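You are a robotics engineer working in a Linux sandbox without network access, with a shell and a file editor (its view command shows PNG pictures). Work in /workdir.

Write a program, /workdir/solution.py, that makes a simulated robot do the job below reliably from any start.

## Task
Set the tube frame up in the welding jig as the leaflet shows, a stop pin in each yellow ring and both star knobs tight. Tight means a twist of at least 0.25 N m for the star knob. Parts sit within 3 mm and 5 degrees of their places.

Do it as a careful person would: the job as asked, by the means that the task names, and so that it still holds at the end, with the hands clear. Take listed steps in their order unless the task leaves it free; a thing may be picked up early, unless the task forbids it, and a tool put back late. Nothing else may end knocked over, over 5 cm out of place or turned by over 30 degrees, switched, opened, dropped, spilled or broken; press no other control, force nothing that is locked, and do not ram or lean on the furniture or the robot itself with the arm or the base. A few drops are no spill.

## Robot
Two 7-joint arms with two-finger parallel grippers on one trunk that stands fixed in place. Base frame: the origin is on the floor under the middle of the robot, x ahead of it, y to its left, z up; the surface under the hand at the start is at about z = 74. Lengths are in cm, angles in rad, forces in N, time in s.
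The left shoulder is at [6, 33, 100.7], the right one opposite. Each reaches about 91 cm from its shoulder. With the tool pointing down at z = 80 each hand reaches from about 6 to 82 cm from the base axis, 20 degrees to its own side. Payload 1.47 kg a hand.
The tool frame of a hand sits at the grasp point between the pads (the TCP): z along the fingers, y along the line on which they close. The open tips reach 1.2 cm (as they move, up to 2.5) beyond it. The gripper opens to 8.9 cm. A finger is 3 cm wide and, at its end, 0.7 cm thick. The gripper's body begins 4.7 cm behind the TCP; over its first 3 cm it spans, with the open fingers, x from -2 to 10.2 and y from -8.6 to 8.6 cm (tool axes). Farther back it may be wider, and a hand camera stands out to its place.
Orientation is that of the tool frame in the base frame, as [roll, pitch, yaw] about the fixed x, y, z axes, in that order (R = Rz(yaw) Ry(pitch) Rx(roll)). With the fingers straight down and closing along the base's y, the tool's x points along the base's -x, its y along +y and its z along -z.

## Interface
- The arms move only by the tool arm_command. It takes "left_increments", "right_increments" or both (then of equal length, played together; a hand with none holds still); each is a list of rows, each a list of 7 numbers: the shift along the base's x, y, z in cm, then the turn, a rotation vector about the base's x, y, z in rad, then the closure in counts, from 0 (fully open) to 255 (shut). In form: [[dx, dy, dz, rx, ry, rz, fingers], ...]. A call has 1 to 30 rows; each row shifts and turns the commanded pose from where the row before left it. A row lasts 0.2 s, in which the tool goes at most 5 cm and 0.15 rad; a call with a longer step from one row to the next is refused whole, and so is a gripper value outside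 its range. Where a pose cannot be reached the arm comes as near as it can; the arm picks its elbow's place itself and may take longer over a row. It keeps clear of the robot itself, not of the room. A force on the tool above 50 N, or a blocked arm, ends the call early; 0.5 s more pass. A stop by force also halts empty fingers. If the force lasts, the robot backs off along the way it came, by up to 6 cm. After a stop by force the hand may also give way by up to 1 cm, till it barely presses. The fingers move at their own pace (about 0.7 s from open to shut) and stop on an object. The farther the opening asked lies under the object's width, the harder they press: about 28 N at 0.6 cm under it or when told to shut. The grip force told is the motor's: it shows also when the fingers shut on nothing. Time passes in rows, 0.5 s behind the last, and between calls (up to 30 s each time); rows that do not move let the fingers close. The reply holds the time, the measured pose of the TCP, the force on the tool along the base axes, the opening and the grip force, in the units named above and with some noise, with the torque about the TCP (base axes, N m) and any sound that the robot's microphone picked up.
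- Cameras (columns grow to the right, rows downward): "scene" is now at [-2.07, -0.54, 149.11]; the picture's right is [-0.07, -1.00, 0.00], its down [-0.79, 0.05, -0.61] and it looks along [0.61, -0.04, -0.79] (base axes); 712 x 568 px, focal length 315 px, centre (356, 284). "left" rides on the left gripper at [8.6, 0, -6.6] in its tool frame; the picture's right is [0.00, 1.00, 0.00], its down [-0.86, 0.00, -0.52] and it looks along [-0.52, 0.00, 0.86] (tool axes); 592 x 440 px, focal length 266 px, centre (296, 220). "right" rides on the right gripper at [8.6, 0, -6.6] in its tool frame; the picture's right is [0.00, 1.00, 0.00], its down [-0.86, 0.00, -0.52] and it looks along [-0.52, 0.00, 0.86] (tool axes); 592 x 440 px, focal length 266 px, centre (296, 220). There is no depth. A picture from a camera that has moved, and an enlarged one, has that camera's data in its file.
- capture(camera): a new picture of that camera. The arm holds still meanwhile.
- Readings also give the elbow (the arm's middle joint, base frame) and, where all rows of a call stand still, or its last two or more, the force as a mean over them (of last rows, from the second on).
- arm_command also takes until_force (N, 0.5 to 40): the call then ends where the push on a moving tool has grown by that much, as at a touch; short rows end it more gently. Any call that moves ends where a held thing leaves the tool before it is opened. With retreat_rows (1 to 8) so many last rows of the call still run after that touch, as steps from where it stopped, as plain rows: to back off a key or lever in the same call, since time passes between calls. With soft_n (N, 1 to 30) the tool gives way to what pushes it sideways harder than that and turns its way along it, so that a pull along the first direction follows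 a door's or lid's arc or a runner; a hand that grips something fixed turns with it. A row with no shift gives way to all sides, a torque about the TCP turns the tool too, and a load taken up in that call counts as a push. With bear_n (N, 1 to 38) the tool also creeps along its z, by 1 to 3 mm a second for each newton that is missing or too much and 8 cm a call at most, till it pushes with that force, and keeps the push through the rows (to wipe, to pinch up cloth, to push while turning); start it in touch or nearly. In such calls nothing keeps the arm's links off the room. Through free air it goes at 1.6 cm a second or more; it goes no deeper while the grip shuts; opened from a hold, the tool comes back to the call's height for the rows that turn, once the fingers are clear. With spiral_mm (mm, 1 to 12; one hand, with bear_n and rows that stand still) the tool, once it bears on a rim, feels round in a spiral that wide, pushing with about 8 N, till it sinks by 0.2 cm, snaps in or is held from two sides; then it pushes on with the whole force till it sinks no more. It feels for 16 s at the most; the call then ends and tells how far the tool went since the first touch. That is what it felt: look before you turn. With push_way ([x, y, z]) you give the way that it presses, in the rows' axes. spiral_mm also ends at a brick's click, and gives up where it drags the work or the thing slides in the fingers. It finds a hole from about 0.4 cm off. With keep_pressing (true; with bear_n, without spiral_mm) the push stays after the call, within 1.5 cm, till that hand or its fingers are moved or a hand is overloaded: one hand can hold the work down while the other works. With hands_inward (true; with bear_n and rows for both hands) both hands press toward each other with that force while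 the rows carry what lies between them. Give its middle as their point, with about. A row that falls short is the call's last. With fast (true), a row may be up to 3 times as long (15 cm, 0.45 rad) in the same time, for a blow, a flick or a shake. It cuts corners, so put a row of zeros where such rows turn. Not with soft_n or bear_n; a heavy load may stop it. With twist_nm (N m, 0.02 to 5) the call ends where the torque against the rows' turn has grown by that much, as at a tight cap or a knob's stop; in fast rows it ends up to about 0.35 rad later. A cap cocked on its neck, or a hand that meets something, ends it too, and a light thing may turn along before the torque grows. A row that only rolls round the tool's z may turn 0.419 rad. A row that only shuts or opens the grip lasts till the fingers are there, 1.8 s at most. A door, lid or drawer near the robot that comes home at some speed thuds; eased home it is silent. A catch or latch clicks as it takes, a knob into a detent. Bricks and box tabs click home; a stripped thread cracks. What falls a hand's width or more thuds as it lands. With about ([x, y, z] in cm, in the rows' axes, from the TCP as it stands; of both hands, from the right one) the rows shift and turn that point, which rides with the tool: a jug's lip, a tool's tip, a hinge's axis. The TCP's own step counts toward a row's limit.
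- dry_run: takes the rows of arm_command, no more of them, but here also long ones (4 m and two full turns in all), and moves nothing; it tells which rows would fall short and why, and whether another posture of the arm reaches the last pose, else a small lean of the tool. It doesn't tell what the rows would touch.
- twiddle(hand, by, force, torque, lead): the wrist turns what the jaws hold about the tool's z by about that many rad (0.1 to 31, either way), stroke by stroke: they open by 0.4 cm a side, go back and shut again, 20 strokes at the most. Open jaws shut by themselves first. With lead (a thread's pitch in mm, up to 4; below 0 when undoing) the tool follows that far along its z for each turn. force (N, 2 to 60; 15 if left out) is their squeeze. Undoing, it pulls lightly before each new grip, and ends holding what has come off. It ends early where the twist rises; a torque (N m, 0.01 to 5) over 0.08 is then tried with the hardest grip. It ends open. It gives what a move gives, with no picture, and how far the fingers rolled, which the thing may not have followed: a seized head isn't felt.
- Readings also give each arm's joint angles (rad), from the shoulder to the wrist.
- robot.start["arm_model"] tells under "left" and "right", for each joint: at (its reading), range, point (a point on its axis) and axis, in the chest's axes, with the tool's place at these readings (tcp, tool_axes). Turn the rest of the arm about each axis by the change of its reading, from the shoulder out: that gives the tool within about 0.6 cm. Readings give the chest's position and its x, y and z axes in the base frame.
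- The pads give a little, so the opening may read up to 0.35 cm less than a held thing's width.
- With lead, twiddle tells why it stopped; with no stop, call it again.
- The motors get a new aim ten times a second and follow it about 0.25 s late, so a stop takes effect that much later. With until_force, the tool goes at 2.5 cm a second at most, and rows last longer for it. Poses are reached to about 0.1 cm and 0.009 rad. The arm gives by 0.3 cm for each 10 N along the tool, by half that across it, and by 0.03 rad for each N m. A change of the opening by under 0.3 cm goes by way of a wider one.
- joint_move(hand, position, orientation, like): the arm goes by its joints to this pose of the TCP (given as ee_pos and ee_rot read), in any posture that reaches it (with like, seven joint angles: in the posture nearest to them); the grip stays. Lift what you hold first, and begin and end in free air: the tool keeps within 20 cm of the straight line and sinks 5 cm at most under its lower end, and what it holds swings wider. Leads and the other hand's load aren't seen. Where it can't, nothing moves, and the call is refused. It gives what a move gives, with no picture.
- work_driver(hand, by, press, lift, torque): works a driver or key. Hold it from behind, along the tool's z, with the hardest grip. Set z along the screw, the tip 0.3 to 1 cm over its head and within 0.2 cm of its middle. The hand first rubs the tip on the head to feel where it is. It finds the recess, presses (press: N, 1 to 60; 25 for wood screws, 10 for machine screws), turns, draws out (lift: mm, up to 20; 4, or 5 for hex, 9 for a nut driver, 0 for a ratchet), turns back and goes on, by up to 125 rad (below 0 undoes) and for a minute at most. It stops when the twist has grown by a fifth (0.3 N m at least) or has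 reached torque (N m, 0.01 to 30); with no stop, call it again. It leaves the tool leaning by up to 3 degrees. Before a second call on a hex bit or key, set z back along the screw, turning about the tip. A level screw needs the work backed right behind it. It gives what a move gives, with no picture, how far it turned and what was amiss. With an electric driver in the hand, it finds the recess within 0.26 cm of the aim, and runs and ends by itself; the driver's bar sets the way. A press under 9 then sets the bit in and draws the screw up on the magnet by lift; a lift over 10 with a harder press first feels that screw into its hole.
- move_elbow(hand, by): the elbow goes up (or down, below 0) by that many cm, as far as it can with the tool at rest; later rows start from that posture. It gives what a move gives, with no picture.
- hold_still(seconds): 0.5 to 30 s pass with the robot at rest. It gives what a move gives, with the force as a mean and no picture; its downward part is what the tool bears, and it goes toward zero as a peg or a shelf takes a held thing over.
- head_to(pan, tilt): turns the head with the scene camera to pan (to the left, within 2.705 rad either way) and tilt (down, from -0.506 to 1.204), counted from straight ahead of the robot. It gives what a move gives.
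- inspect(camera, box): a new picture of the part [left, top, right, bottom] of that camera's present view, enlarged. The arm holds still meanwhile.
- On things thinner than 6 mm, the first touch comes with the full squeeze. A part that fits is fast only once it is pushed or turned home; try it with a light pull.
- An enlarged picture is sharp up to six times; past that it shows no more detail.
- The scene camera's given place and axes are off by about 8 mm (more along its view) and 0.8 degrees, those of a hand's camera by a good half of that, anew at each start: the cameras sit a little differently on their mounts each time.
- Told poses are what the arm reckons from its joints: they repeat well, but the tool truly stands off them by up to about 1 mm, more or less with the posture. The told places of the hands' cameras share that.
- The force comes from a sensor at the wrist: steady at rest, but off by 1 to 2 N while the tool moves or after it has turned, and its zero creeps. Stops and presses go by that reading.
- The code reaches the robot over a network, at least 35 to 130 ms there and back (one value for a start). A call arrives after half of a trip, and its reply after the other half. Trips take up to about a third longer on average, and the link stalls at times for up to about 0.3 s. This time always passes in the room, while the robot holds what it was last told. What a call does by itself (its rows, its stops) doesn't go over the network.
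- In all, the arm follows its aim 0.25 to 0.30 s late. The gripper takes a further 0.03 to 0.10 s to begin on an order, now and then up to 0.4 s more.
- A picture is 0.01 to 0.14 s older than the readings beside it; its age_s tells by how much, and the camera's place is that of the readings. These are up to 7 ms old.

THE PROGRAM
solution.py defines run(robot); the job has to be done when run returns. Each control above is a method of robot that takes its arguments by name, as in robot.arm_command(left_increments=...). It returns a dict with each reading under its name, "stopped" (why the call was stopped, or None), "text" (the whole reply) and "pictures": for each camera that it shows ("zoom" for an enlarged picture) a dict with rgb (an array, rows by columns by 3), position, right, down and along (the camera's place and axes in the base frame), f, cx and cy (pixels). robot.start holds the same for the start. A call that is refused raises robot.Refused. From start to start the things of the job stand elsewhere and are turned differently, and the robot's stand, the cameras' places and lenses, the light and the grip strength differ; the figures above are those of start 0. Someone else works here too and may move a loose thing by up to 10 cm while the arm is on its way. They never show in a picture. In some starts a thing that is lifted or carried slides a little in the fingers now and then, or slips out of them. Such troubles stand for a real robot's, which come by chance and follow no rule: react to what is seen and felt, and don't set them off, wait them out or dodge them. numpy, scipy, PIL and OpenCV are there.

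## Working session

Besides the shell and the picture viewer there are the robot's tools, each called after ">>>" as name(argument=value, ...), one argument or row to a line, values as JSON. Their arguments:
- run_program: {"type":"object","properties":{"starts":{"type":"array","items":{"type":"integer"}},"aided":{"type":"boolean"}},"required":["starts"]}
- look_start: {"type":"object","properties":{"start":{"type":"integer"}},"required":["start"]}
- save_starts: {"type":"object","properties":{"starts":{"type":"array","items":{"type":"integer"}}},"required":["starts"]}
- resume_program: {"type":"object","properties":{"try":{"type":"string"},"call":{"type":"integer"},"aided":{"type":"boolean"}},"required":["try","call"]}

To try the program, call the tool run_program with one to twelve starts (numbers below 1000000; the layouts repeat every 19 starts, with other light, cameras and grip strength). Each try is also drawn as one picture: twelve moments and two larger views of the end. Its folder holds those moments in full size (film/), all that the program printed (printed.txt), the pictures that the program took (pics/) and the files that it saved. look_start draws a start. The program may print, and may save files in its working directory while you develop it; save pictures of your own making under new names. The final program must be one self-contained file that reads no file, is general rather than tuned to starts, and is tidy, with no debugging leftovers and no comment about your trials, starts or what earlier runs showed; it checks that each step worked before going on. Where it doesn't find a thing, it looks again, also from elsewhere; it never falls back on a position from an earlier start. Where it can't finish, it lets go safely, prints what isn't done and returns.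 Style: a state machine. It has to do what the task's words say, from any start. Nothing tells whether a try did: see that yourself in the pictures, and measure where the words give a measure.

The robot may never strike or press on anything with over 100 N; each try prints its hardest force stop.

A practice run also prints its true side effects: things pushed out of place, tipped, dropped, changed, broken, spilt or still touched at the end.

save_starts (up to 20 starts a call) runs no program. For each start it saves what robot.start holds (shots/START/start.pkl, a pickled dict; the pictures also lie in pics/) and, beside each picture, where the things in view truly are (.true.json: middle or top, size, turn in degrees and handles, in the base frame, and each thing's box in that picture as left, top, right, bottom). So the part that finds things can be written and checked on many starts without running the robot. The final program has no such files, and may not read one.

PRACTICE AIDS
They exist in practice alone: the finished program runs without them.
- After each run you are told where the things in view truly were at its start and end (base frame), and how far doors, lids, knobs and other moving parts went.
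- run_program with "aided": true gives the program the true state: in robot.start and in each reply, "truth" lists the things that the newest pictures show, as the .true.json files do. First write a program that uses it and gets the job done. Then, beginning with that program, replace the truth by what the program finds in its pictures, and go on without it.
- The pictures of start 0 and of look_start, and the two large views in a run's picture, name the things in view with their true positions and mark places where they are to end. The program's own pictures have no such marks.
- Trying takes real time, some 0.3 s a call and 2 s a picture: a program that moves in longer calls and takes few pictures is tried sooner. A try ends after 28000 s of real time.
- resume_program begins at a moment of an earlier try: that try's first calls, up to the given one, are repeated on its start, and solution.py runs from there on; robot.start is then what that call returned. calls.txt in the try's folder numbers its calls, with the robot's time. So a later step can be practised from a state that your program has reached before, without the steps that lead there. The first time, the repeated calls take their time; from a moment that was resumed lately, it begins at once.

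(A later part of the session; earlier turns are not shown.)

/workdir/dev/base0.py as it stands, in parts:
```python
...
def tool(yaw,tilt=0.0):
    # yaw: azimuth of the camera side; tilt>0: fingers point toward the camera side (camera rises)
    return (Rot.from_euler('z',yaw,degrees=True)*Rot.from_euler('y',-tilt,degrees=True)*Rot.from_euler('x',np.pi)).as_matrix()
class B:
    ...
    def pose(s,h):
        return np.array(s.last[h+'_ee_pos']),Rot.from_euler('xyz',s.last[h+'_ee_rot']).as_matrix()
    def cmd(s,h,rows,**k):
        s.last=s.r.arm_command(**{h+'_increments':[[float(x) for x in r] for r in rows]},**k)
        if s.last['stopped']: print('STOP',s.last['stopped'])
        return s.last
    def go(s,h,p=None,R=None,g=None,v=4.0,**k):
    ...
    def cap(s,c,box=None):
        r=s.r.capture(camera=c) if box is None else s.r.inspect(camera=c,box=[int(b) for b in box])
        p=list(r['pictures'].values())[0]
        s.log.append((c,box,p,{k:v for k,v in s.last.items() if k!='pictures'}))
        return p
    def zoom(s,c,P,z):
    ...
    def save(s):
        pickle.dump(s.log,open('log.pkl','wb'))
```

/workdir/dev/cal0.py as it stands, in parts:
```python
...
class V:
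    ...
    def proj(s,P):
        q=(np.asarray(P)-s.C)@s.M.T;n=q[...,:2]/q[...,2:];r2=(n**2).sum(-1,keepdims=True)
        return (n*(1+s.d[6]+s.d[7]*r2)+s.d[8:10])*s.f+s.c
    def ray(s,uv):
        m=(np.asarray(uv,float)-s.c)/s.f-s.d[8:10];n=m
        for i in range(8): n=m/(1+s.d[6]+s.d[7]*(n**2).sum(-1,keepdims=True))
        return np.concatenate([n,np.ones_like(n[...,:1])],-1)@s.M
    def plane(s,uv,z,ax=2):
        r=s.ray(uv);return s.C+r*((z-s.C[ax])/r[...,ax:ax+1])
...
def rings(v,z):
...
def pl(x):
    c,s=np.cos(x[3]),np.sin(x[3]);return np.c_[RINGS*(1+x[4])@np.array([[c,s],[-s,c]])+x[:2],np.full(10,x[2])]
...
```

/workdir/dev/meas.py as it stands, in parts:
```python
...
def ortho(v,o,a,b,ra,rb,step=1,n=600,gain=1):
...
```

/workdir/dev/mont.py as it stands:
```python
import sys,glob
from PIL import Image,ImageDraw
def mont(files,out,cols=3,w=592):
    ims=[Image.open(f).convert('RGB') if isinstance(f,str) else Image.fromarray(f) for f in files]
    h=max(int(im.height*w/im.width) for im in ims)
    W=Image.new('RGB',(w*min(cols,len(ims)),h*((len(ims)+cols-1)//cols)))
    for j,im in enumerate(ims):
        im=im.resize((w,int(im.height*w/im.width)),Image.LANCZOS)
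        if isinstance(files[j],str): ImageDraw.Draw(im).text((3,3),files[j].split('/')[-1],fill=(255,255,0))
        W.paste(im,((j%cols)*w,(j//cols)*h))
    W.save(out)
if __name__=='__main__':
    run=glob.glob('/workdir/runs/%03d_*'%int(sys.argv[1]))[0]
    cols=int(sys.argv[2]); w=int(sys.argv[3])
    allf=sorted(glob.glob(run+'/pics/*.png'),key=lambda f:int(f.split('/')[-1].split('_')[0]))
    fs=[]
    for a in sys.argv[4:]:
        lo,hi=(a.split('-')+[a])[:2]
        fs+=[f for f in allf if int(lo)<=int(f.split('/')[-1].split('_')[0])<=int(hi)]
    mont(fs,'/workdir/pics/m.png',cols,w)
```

>>> run_program(
  starts=[0],
  aided=true,
)

```text
start 0: the program ran to its end; ended at 41 s after 34 calls; force stops 0; side effects: none; picture: runs/007_start0/film.png
truly, at the start (base frame, cm): stop pin middle [42.5, 5.5, 76.0], turned 10.0 degrees; stop pin middle [37.1, 14.6, 76.0], turned -99.0 degrees; stop pin middle [70.5, 38.0, 76.0], turned -51.0 degrees; stop pin middle [37.8, 24.3, 76.0], turned -113.0 degrees; stop pin middle [59.5, 17.4, 76.0], turned 120.0 degrees; stop pin middle [88.6, 20.1, 76.0], turned 47.0 degrees; stop pin middle [36.9, 1.4, 76.0], turned -2.0 degrees; stop pin middle [51.4, 16.6, 75.2], turned -180.0 degrees; stop pin middle [81.4, 25.4, 76.0], turned -40.0 degrees; stop pin middle [76.1, 2.1, 76.0], turned 140.0 degrees; long mitred tube middle [54.8, -30.9, 75.2], turned 4.0 degrees; short mitred tube middle [56.9, -43.5, 75.2], turned 16.0 degrees; clamp bar middle [57.5, 32.5, 74.6], turned -90.0 degrees; long mitred tube middle [64.6, -36.4, 75.2], turned 0.0 degrees; short mitred tube middle [51.6, -56.7, 75.2], turned -130.0 degrees; clamp bar middle [44.7, 44.3, 74.6], turned -157.0 degrees
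truly, at the end (base frame, cm): stop pin middle [42.5, 5.5, 76.0], turned 10.0 degrees; stop pin middle [37.1, 14.6, 76.0], turned -99.0 degrees; stop pin middle [70.5, 38.0, 76.0], turned -51.0 degrees; stop pin middle [37.8, 24.3, 76.0], turned -113.0 degrees; stop pin middle [59.5, 17.4, 76.0], turned 120.0 degrees; stop pin middle [88.6, 20.1, 76.0], turned 47.0 degrees; stop pin middle [36.9, 1.4, 76.0], turned -2.0 degrees; stop pin middle [51.4, 16.6, 75.2], turned -180.0 degrees; stop pin middle [81.4, 25.4, 76.0], turned -40.0 degrees; stop pin middle [76.1, 2.1, 76.0], turned 140.0 degrees; long mitred tube middle [54.8, -30.9, 75.2], turned 4.0 degrees; short mitred tube middle [56.9, -43.5, 75.2], turned 16.0 degrees; clamp bar middle [57.5, 32.5, 74.6], turned -90.0 degrees; long mitred tube middle [64.6, -36.4, 75.2], turned 0.0 degrees; short mitred tube middle [51.6, -56.7, 75.2], turned -130.0 degrees; clamp bar middle [44.7, 44.3, 74.6], turned -157.0 degrees
004 0.004] F [0.0, 0.5, -0.6] w 8.88 0.0 q [ 1.36 -0.42 -0.75  2.24 -0.3   1.24 -0.82]
left t 9.6 at [47.99 39.01 84.13] err [-0.01  0.01  0.13] [ 0.003 -0.004  0.003] F [-0.7, 0.3, -0.3] w 8.88 0.1 q [-1.01  1.08  0.61  2.79 -0.48 -1.65 -0.77]
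left t 10.6 at [48.07 38.95 85.96] err [ 0.07 -0.05 -0.04] [0.007 0.006 0.002] F [-0.4, 0.5, -0.2] w 8.88 0.0 q [-1.11  1.14  0.68  2.79 -0.56 -1.65 -0.88]
left t 12.6 at [58.05 38.94 92.04] err [ 0.05 -0.06  0.04] [-0.004 -0.003 -0.002] F [0.4, 0.5, -0.4] w 8.88 0.0 q [-1.47  0.24  1.38  2.64  0.18 -0.42 -0.4 ]
left t 14.4 at [ 75.96  36.05 100.02] err [-0.04  0.05  0.02] [-0.002  0.002  0.002] F [0.2, 1.1, -0.1] w 8.88 0.1 q [-0.14  0.38  0.2   1.92  0.62 -0.14 -0.65]
left t 16.9 at [70.   35.99 91.92] err [ 0.   -0.01 -0.08] [-0.003 -0.005  0.004] F [-0.3, 0.8, 0.1] w 8.88 0.0 q [-1.31  1.28  1.34  1.81  0.04  0.59 -1.57]
left t 20.2 at [ 40.08  39.99 105.04] err [ 0.08 -0.01  0.04] [-0.001  0.004 -0.005] F [0.4, 0.8, -0.2] w 8.88 0.1 q [-2.68  0.83  2.54  2.45 -0.27  1.13 -0.49]
right t 23.3 at [ 40.04 -34.88 100.  ] err [0.04 0.12 0.  ] [-0.002  0.006  0.   ] F [0.4, 0.3, 0.1] w 8.88 0.1 q [ 0.57 -0.54 -0.52  2.37 -0.27  1.26 -1.37]
right t 25.5 at [ 54.98 -10.09  98.05] err [-0.02 -0.09  0.05] [ 0.003 -0.002  0.   ] F [0.4, 0.4, -0.2] w 8.88 0.0 q [ 0.75  0.24 -0.36  1.72  0.09  1.2  -1.2 ]
right t 28.4 at [51.97 -9.98 95.94] err [-0.03  0.02 -0.06] [ 0.002 -0.001 -0.001] F [0.8, 0.4, -0.6] w 8.88 0.0 q [ 0.72 -0.11 -0.23  2.38 -0.46  0.4   0.69]
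right t 29.7 at [49.99 -7.95 89.96] err [-0.01  0.05 -0.04] [ 0.003  0.    -0.006] F [0.3, 0.5, -0.6] w 8.88 0.1 q [ 0.63  0.   -0.07  2.42 -1.52  0.39  1.95]
right t 32.5 at [57.95 -7.95 97.98] err [-0.05  0.05 -0.02] [0.003 0.002 0.007] F [0.0, 0.6, -0.2] w 8.88 0.0 q [ 0.64  0.38 -0.15  1.52 -0.12  1.28  1.74]
right t 35.2 at [ 54.97 -41.94  97.98] err [-0.03  0.06 -0.02] [-0.003  0.003  0.003] F [0.6, 0.4, -0.9] w 8.88 0.1 q [ 0.58 -0.31 -0.8   2.5  -0.27  0.28 -0.03]
right t 37.3 at [ 72.04 -45.02 100.09] err [ 0.04 -0.02  0.09] [ 0.005 -0.003  0.   ] F [0.7, 0.5, -1.3] w 8.88 0.1 q [ 2.23 -0.38 -2.36  2.08  0.09 -0.16 -0.39]
right t 39.1 at [ 61.97 -43.01  83.85] err [-0.03 -0.01 -0.15] [ 0.002  0.004 -0.   ] F [0.7, -0.1, -1.1] w 8.88 0.1 q [ 2.63 -0.95 -2.55  2.29  0.38 -1.46 -0.45]
right t 41.4 at [ 54.94 -35.03  98.02] err [-0.06 -0.03  0.02] [-0.004 -0.007 -0.005] F [0.1, 0.4, -0.7] w 8.88 0.0 q [ 2.72  0.28 -2.73  2.53  0.39  0.26 -0.34]
50.47171401977539
```

```bash
cd /workdir && python3 - <<'E'
import sys;sys.path.insert(0,'dev')
from meas import *
L=pickle.load(open('runs/007_start0/log.pkl','rb'))
mont([L[i][2]['rgb'] for i in (1,2,3,6,7,12,13,14,16)],'pics/m.png',3,592)
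E
```

```text
(no output)
```

View /workdir/pics/m.png

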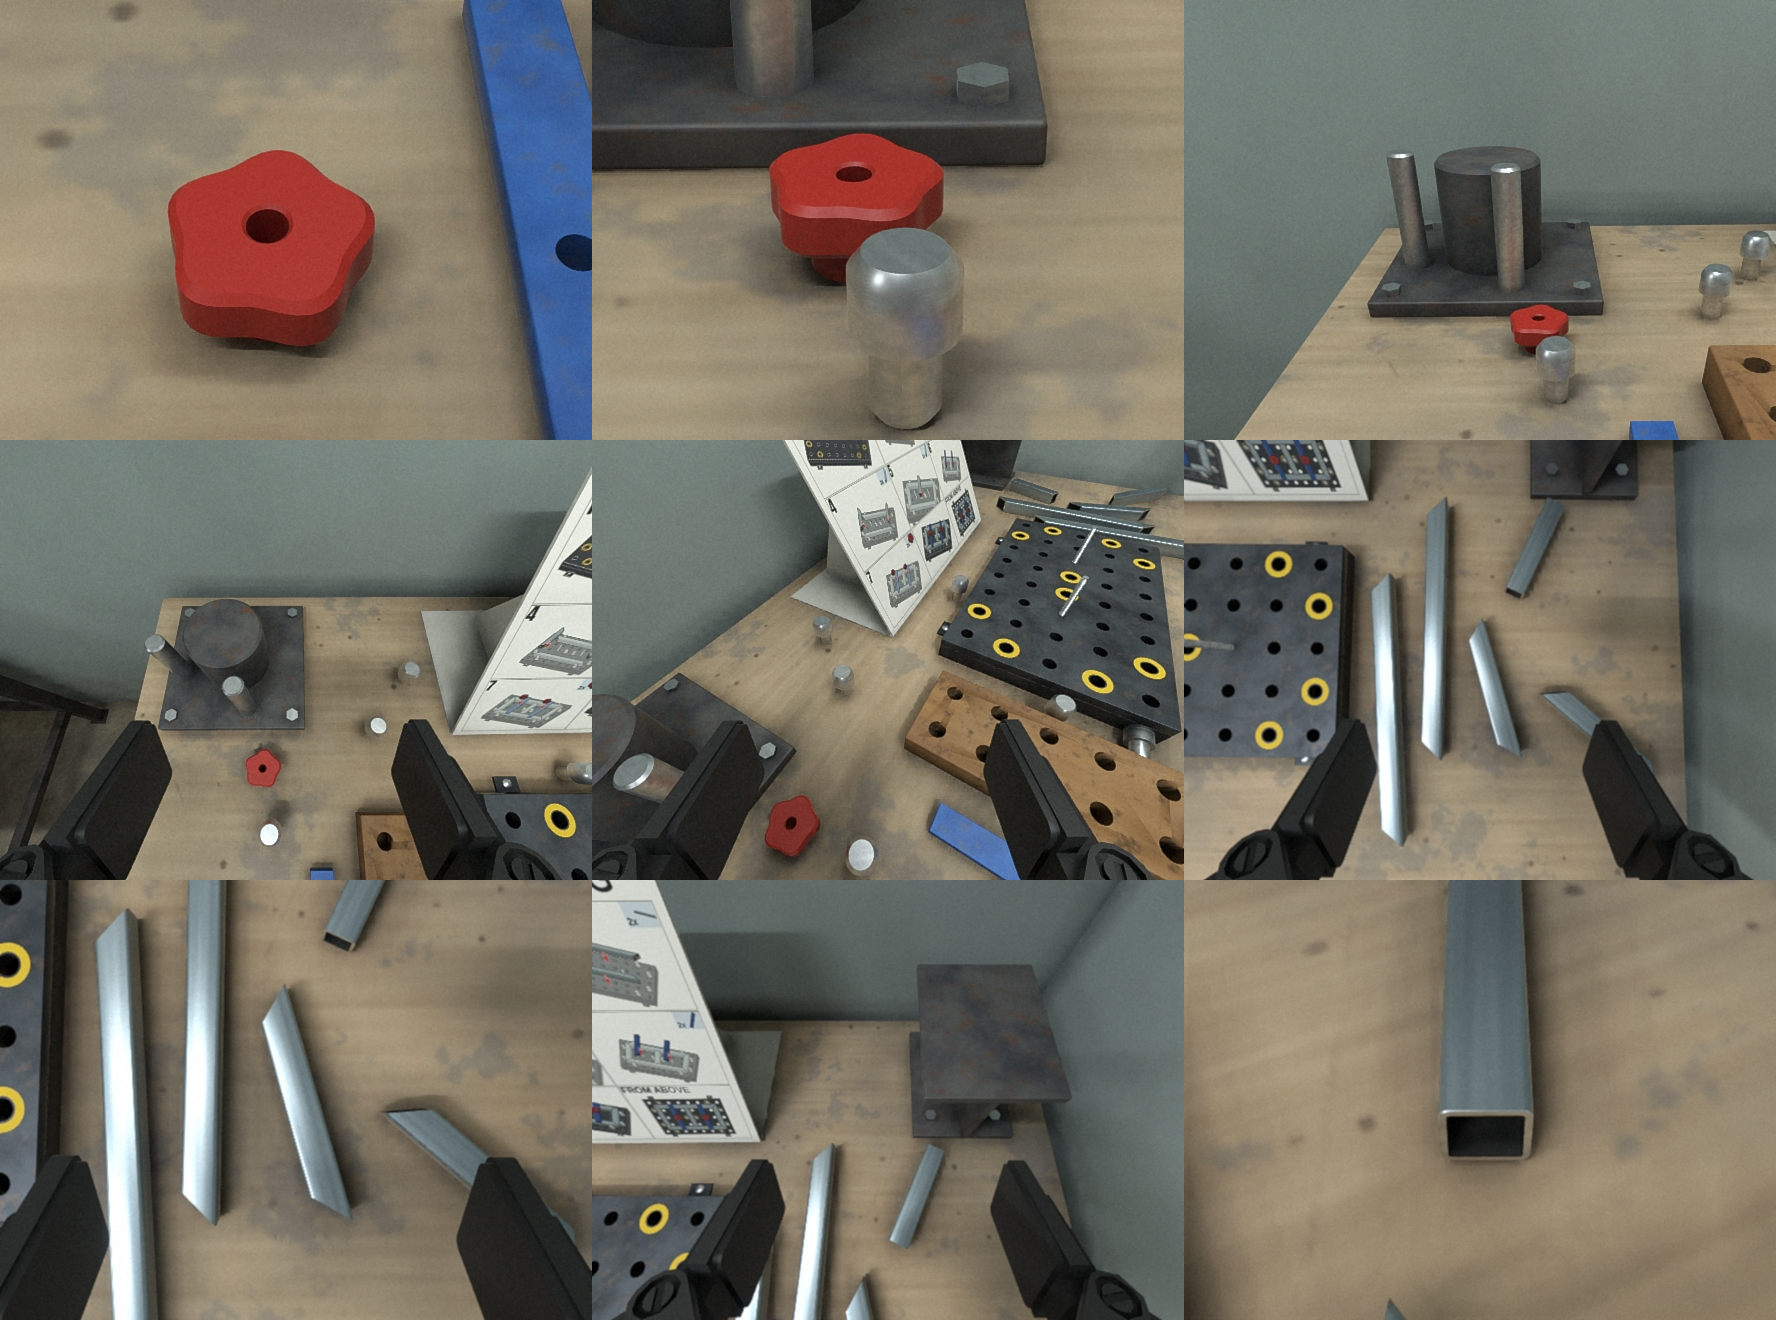

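```bash
cd /workdir && cat > dev/m2.py <<'E'
import sys;sys.path.insert(0,'dev')
from meas import *
L=pickle.load(open('runs/007_start0/log.pkl','rb'));x,d=pickle.load(open('dev/cal5.pkl','rb'))
L5=pickle.load(open('runs/005_start0/log.pkl','rb'))
obs=[]
for i in (8,9,10,11):
    p=L[i][2]
    for c0,r,uv in rings(V(p),77.2):
        obs.append((p,np.argmin(np.linalg.norm(pl(x)[:,:2]-c0,axis=1)),uv))
w=np.r_[[.3]*3,[15]*3,[1e5]*4]
s=least_squares(lambda t: np.r_[np.concatenate([V(p,t[5:]).proj(pl(t)[k])-uv for p,k,uv in obs]),t[5:]*w,t[4]*1e5],np.r_[x,d*0])
dr=s.x[5:]
vs=[V(l[2],d if l[0]=='left' else dr) for l in L];v5=[V(l[2],d) for l in L5]
def tri(*a):
    A=0;b=0
    for v,uv in a:
        r=v.ray(uv);r/=np.linalg.norm(r);Q=np.eye(3)-np.outer(r,r);A=A+Q;b=b+Q@v.C
    return np.linalg.solve(A,b)
if __name__=='__main__':
  print(len(obs),s.x[:11],np.sqrt(np.mean(s.fun**2)))
  print('knob top',tri((vs[1],(267,226)),(v5[13],(861-592,234))), tri((vs[2],(262,174)),(vs[6],(262,329)),(vs[7],(198,383))))
  print('bender base',vs[3].plane([(187,316),(417,314)],74),vs[6].plane([(160,288),(304,288),(304,166),(180,166)],75.2))
  print('post',tri((vs[3],(322,168)),(vs[6],(233,245))),tri((vs[3],(217,156)),(vs[6],(154,203))),'drum',tri((vs[3],(304,160)),(vs[6],(222,193))))
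  print('leaflet',vs[6].plane([(454,294),(422,171)],74.2),vs[7].plane([(300,196),(200,157),(389,80)],74.1),vs[14].plane([(169,261),(189,150)],74.1))
  print('leaf edge',vs[6].plane([(454,294),(520,157),(590,12)],vs[6].plane((454,294),74.2)[1],1))
  print('table back',vs[6].plane([(163,157),(500,157)],74),vs[14].plane([(130,140),(435,141),(530,420)],74),vs[12].plane([(491,10),(503,350)],74))
  print('anvil base',vs[14].plane([(321,257),(421,257),(317,152)],74.3),'top',[vs[14].plane([(330,220),(479,221),(326,85),(441,86)],z).ravel() for z in (86,88,90)])
  ims=[ortho(vs[5],[58.3,39.3,76.5],[0,-1,0],[-1,0,0],(-3,3),(-3,3),.5),
     ortho(vs[2],[77.1,38.6,74],[0,-1,0],[0,0,-1],(-3,3),(-5,1),.5),
     ortho(v5[10],[61,24,77.0],[0,-1,0],[-1,0,0],(-14,14),(-14,14),2)]
  print('rack corner',tri((v5[10],(156+592-592,1533-1320)),(v5[7],(605-592,1017-880))),tri((v5[10],(770-592,1508-1320)),(v5[7],(643-592,992-880))),tri((v5[10],(822-592,1507-1320)),(v5[7],(700-592,992-880))))
  mont(ims,'pics/m.png',3,600)
E
python3 dev/m2.py
```

```text
33 [61.654 -5.567 77.104  0.002  0.     0.035 -0.257  0.384  0.004 -0.001  0.007] 0.42044494634833496
knob top [57.183 39.122 76.311] [76.612 39.336 76.391]
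bender base [[81.56  53.001 74.   ]
 [81.653 34.245 74.   ]] [[ 81.5    52.926  75.2  ]
 [ 81.495  34.447  75.2  ]
 [100.321  34.196  75.2  ]
 [100.269  53.642  75.2  ]]
post [84.124 41.687 84.757] [88.862 50.517 84.635] drum [90.531 43.677 83.877]
leaflet [[ 80.902  14.723  74.2  ]
 [100.097  15.226  74.2  ]] [[ 80.904  14.741  74.1  ]
 [ 99.605  15.174  74.1  ]
 [ 81.361 -28.149  74.1  ]] [[ 81.756 -27.299  74.1  ]
 [101.144 -26.88   74.1  ]]
leaf edge [[80.902 14.723 74.2  ]
 [91.07  14.723 89.798]
 [96.899 14.723 98.685]]
table back [[102.881  57.361  74.   ]
 [103.001   1.675  74.   ]] [[103.322 -16.181  74.   ]
 [103.406 -69.389  74.   ]
 [ 63.535 -71.88   74.   ]] [[ 89.353 -68.639  74.   ]
 [ 44.487 -68.376  74.   ]]
anvil base [[ 82.389 -48.762  74.3  ]
 [ 82.461 -62.908  74.3  ]
 [100.689 -48.709  74.3  ]] top [array([ 82.948, -48.658,  86.   ,  82.916, -63.831,  86.   , 102.362, -49.061,  86.   , 102.269, -64.165,  86.   ]), array([ 82.064, -48.376,  88.   ,  82.035, -62.323,  88.   ,  99.911, -48.747,  88.   ,  99.826, -62.631,  88.   ]), array([ 81.181, -48.094,  90.   ,  81.154, -60.816,  90.   ,  97.46 , -48.432,  90.   ,  97.382, -61.096,  90.   ])]
rack corner [47.828 28.085 76.867] [50.345 26.171 76.903] [50.395 21.404 76.898]
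```

View /workdir/pics/m.png

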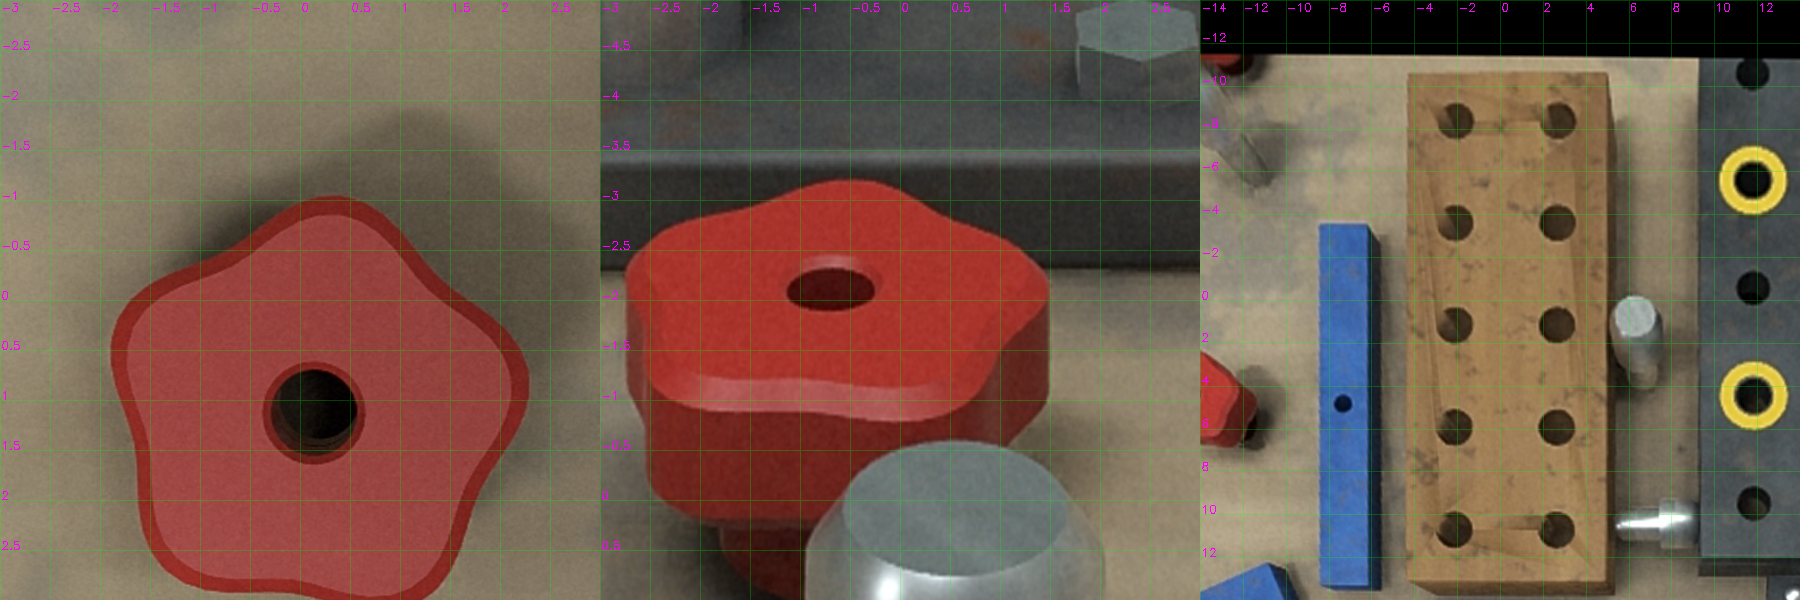

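```bash
cd /workdir && cat dev/base0.py - > solution.py <<'E'
import cv2
def brief(r,h):
    skip=('joint','elbow','chest','head','left_' if h=='right' else 'right_')
    print('   |',' | '.join(l for l in r['text'].split('\n') if not any(l.startswith(k) or k in l[:14] for k in skip)))
def run(robot):
    t0=time.time()
    b=B(robot)
    def tr(name,near):
        T=robot.capture(camera=h)['truth']
        t=min([t for t in T if t['name']==name],key=lambda t:np.linalg.norm(np.array(t['centre'][:2])-near));print('   |',t)
        return np.array(t['centre'][:2]),t['yaw']
    b.go('left',[35,45,100],tool(270))
    h='right'
    b.go(h,[45,-30,100],tool(90))
    for p,x,yaw in (((54.8,-30.9),-7.45,-90),((64.6,-36.4),7.45,90)):
        b.go(h,[*p,88],tool(0),g=140)
        p,a=tr('long mitred tube',p)
        b.go(h,[*p,82],tool(a));b.go(h,[*p,77.2],v=2);b.go(h,g=255);brief(b.last,h)
        b.go(h,[*p,90],v=3);brief(b.last,h);b.cap(h)
        b.go(h,[61.65+x,-5.55,90],tool(yaw));b.go(h,[61.65+x,-5.55,82]);b.cap(h)
        b.go(h,[61.65+x,-5.55,79.9],v=.4,until_force=8);brief(b.last,h)
        b.go(h,g=150);b.go(h,[61.65+x,-5.55,92])
    b.go(h,[40,-40,100],tool(60))
    h='left'
    b.go(h,[57.5,32.5,88],tool(0),g=150)
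    p,a=tr('clamp bar',(57.5,32.5))
    b.go(h,[*p,82],tool(a+90));b.go(h,[*p,76.7],v=2);b.go(h,g=255);brief(b.last,h)
    b.go(h,[*p,90],v=3);b.zoom(h,[*p,88.5],3)
    s=[61.51,2.17]
    b.go(h,[*s,90],tool(0));b.go(h,[*s,86.3]);b.go(h,[*s,86.3]);b.cap(h)
    b.go(h,[*s,82],v=.3,until_force=5);brief(b.last,h)
    if b.pose(h)[0][2]>82.8:
        b.cmd(h,[[0,0,0,0,0,0,255]]*5,bear_n=10,spiral_mm=4,push_way=[0,0,-1]); brief(b.last,h)
        b.go(h,[*b.pose(h)[0][:2],82],v=.3,until_force=8);brief(b.last,h)
    b.cap(h)
    b.go(h,g=150);b.go(h,[*s,92]);b.zoom(h,[*s,82],4)
    k=[57.18,39.13]
    b.go(h,[*k,88],tool(-22),g=80);b.zoom(h,[*k,76],3)
    b.go(h,[*k,77.3],v=2);b.go(h,g=255);brief(b.last,h)
    b.go(h,[*k,90]);b.zoom(h,[*k,89],2.5)
    b.go(h,[*s,90]);b.go(h,[*s,87]);b.go(h,[*s,87]);b.zoom(h,[*s,85],2.5)
    b.go(h,[*s,84.5],v=.2,until_force=5);brief(b.last,h)
    b.cmd(h,[[0,0,0,0,0,0,255]]*5,bear_n=8,spiral_mm=4,push_way=[0,0,-1]); brief(b.last,h)
    b.zoom(h,[*s,85],2.5)
    for i in range(5):
        b.last=robot.twiddle(hand=h,by=25,lead=1.25,torque=0.45,force=20);brief(b.last,h);print('   |',list(b.last.keys())[19:],b.last['left_joint angles'],time.time()-t0)
        b.zoom(h,[*s,84],2.5)
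    b.go(h,[*s,92],g=60);b.zoom(h,[*s,82],3)
    b.save()
    print(time.time()-t0,' '*2500)
E
```

```text
(no output)
```

>>> run_program(
  starts=[0],
  aided=true,
)

```text
start 0: the program ran to its end; ended at 286 s after 70 calls; force stops 0; side effects: none; picture: runs/008_start0/film.png
truly, at the start (base frame, cm): stop pin middle [42.5, 5.5, 76.0], turned 10.0 degrees; stop pin middle [37.1, 14.6, 76.0], turned -99.0 degrees; stop pin middle [70.5, 38.0, 76.0], turned -51.0 degrees; stop pin middle [37.8, 24.3, 76.0], turned -113.0 degrees; stop pin middle [59.5, 17.4, 76.0], turned 120.0 degrees; stop pin middle [88.6, 20.1, 76.0], turned 47.0 degrees; stop pin middle [36.9, 1.4, 76.0], turned -2.0 degrees; stop pin middle [51.4, 16.6, 75.2], turned -180.0 degrees; stop pin middle [81.4, 25.4, 76.0], turned -40.0 degrees; stop pin middle [76.1, 2.1, 76.0], turned 140.0 degrees; long mitred tube middle [54.8, -30.9, 75.2], turned 4.0 degrees; short mitred tube middle [56.9, -43.5, 75.2], turned 16.0 degrees; clamp bar middle [57.5, 32.5, 74.6], turned -90.0 degrees; long mitred tube middle [64.6, -36.4, 75.2], turned 0.0 degrees; short mitred tube middle [51.6, -56.7, 75.2], turned -130.0 degrees; clamp bar middle [44.7, 44.3, 74.6], turned -157.0 degrees
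truly, at the end (base frame, cm): stop pin middle [42.5, 5.5, 76.0], turned 10.0 degrees; stop pin middle [37.1, 14.6, 76.0], turned -99.0 degrees; stop pin middle [70.5, 38.0, 76.0], turned -51.0 degrees; stop pin middle [37.8, 24.3, 76.0], turned -113.0 degrees; stop pin middle [59.5, 17.4, 76.0], turned 120.0 degrees; stop pin middle [88.6, 20.1, 76.0], turned 47.0 degrees; stop pin middle [36.9, 1.4, 76.0], turned -2.0 degrees; stop pin middle [51.4, 16.6, 75.2], turned -180.0 degrees; stop pin middle [81.4, 25.4, 76.0], turned -40.0 degrees; stop pin middle [76.1, 2.1, 76.0], turned 140.0 degrees; long mitred tube middle [54.2, 4.4, 78.4], turned -90.0 degrees; short mitred tube middle [56.9, -43.5, 75.2], turned 16.0 degrees; clamp bar middle [61.5, 2.0, 80.3], turned -90.0 degrees; long mitred tube middle [69.1, -5.4, 78.4], turned 90.0 degrees; short mitred tube middle [51.6, -56.7, 75.2], turned -130.0 degrees; clamp bar middle [44.7, 44.3, 74.6], turned -157.0 degrees
```

```bash
cd /workdir && d=$(ls -d runs/* | tail -1); echo $d; grep -E '^   \|' $d/printed.txt | sed 's/left_//g;s/right_//g;s/the commanded pose.*//'; python3 dev/mont.py 8 4 440 1-200
```

```text
runs/008_start0
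   | {'name': 'long mitred tube', 'centre': [54.8, -30.9, 75.2], 'size': [32.4, 2.5, 2.5], 'yaw': 4.0, 'tilt': 0, 'foot_top_z': [74.0, 76.5]}
   | clock: 12.9 | ee_pos: [54.83, -30.96, 77.21] | ee_rot: [3.138, 0.007, 0.077] | ft_force: [0.4, -0.4, 0.7] | mean force: [0.35, -0.02, 0.36] | torque: [-0.07, 0.06, 0.04] | width: 2.51 | gripper_force: 27.8
   | clock: 14.7 | ee_pos: [54.78, -30.9, 90.02] | ee_rot: [3.142, -0.004, 0.075] | ft_force: [0.1, 0.3, -4.2] | torque: [0.02, -0.29, -0.01] | width: 2.48 | gripper_force: 27.9
   | clock: 21.4 | ee_pos: [54.17, -5.52, 80.49] | ee_rot: [3.138, 0.03, -1.569] | ft_force: [0.3, -0.3, -2.3] | torque: [0.03, 0.03, 0.0] | width: 2.48 | gripper_force: 28.1 | stopped in row 6 (right hand): the force on the tool changed by as much as was asked; 
   | {'name': 'long mitred tube', 'centre': [64.6, -36.4, 75.2], 'size': [32.4, 2.5, 2.5], 'yaw': 0.0, 'tilt': 0, 'foot_top_z': [74.0, 76.5]}
   | clock: 30.2 | ee_pos: [64.58, -36.42, 77.25] | ee_rot: [-3.141, -0.002, -0.005] | ft_force: [-0.2, 0.4, -0.3] | mean force: [-0.22, 0.42, 0.04] | torque: [-0.03, -0.47, 0.03] | width: 2.48 | gripper_force: 27.5
   | clock: 31.8 | ee_pos: [64.59, -36.45, 89.89] | ee_rot: [-3.141, 0.0, -0.007] | ft_force: [-0.1, 0.6, -4.6] | torque: [-0.08, 0.0, -0.02] | width: 2.48 | gripper_force: 28.0
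   | clock: 38.3 | ee_pos: [69.15, -5.51, 80.44] | ee_rot: [3.14, -0.004, 1.576] | ft_force: [-0.3, 0.2, -1.8] | torque: [-0.03, -0.03, -0.01] | width: 2.48 | gripper_force: 28.0 | stopped in row 6 (right hand): the force on the tool changed by as much as was asked; 
   | {'name': 'clamp bar', 'centre': [57.5, 32.5, 74.6], 'size': [2.5, 18.4, 1.2], 'yaw': -90.0, 'tilt': 0, 'foot_top_z': [74.0, 75.2]}
   | clock: 50.8 | ee_pos: [57.49, 32.43, 76.68] | ee_rot: [-3.136, -0.006, 0.0] | ft_force: [0.4, 1.0, -0.1] | mean force: [-0.07, 0.95, 0.66] | torque: [0.08, -0.18, 0.04] | width: 2.48 | gripper_force: 27.6
   | clock: 60.9 | ee_pos: [61.63, 2.13, 82.39] | ee_rot: [3.138, -0.005, -0.005] | ft_force: [0.0, 0.2, -2.4] | torque: [-0.01, -0.08, 0.03] | width: 2.48 | gripper_force: 27.8 | stopped in row 15 (left hand): the force on the tool changed by as much as was asked; 
   | clock: 69.5 | ee_pos: [57.17, 39.22, 77.35] | ee_rot: [3.136, 0.002, -0.384] | ft_force: [0.1, 0.1, 0.0] | mean force: [-0.1, 0.05, 0.17] | torque: [-0.03, 0.01, 0.02] | width: 4.36 | gripper_force: 28.8
   | clock: 77.6 | ee_pos: [61.56, 2.13, 86.13] | ee_rot: [3.138, 0.0, -0.384] | ft_force: [0.1, 0.2, -0.3] | torque: [-0.03, 0.02, 0.02] | width: 4.32 | gripper_force: 27.1 | stopped in row 8 (left hand): the force on the tool changed by as much as was asked; 
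   | clock: 95.7 | ee_pos: [61.42, 2.14, 84.92] | ee_rot: [-3.136, -0.026, -0.388] | ft_force: [16.2, -1.2, 4.3] | mean force: [0.48, -0.28, 6.74] | torque: [0.05, 0.0, -0.03] | width: 4.32 | gripper_force: 26.2 | the left tool went since the first touch: [-0.06, 0.0, -0.04]
   | clock: 160.9 | ee_pos: [61.63, 2.08, 84.64] | ee_rot: [-3.14, 0.009, 3.103] | ft_force: [0.3, -0.7, 0.4] | mean force: [0.28, -0.7, 0.21] | torque: [0.0, 0.03, 0.03] | width: 6.4 | gripper_force: 0.1 | fingers rolled: 18.5 | strokes: 7
   | ['joint angles', 'elbow', 'chest position', 'chest axes', 'head pan, tilt', 'fingers rolled', 'strokes', 'truth', 'pictures'] [0.143, 0.744, 0.51, 1.419, -0.389, 1.07, -2.456] 190.08756494522095
   | clock: 224.4 | ee_pos: [61.57, 2.13, 84.36] | ee_rot: [-3.138, 0.007, 2.751] | ft_force: [0.7, -0.8, 0.4] | mean force: [0.26, -0.79, 0.23] | torque: [-0.01, 0.07, 0.04] | width: 6.4 | gripper_force: 0.0 | fingers rolled: 16.057 | strokes: 6
   | ['joint angles', 'elbow', 'chest position', 'chest axes', 'head pan, tilt', 'fingers rolled', 'strokes', 'truth', 'pictures'] [0.047, 0.789, 0.651, 1.419, -0.503, 1.094, -2.751] 263.4038209915161
   | clock: 258.9 | ee_pos: [61.57, 2.13, 84.35] | ee_rot: [3.14, -0.007, 0.019] | ft_force: [0.5, -0.1, 0.5] | mean force: [0.4, -0.14, 0.59] | torque: [0.01, 0.08, 0.01] | width: 6.4 | gripper_force: 0.0 | fingers rolled: 3.595 | strokes: 4 | stopped: the twist at the wrist rose to the torque asked for
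   | ['joint angles', 'elbow', 'chest position', 'chest axes', 'head pan, tilt', 'fingers rolled', 'strokes', 'truth', 'pictures'] [0.497, 0.681, 0.014, 1.438, -0.012, 1.016, 0.534] 305.0529613494873
   | clock: 272.5 | ee_pos: [61.52, 2.12, 84.36] | ee_rot: [-3.14, -0.005, -0.498] | ft_force: [0.6, 0.0, 0.6] | mean force: [0.38, -0.13, 0.37] | torque: [0.01, 0.1, 0.01] | width: 6.6 | gripper_force: 0.0 | fingers rolled: 0.367 | strokes: 2 | stopped: the twist at the wrist rose to the torque asked for
   | ['joint angles', 'elbow', 'chest position', 'chest axes', 'head pan, tilt', 'fingers rolled', 'strokes', 'truth', 'pictures'] [0.426, 0.682, 0.112, 1.436, -0.086, 1.021, 0.059] 326.0263526439667
   | clock: 284.8 | ee_pos: [61.54, 2.11, 84.35] | ee_rot: [-3.138, -0.003, -0.569] | ft_force: [0.6, -0.1, 0.3] | mean force: [0.5, -0.12, 0.23] | torque: [0.01, 0.09, 0.0] | width: 6.4 | gripper_force: 0.1 | fingers rolled: 0.0 | strokes: 2 | stopped: the twist at the wrist rose to the torque asked for
   | ['joint angles', 'elbow', 'chest position', 'chest axes', 'head pan, tilt', 'fingers rolled', 'strokes', 'truth', 'pictures'] [0.415, 0.686, 0.126, 1.433, -0.096, 1.025, -0.007] 342.4477093219757
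```

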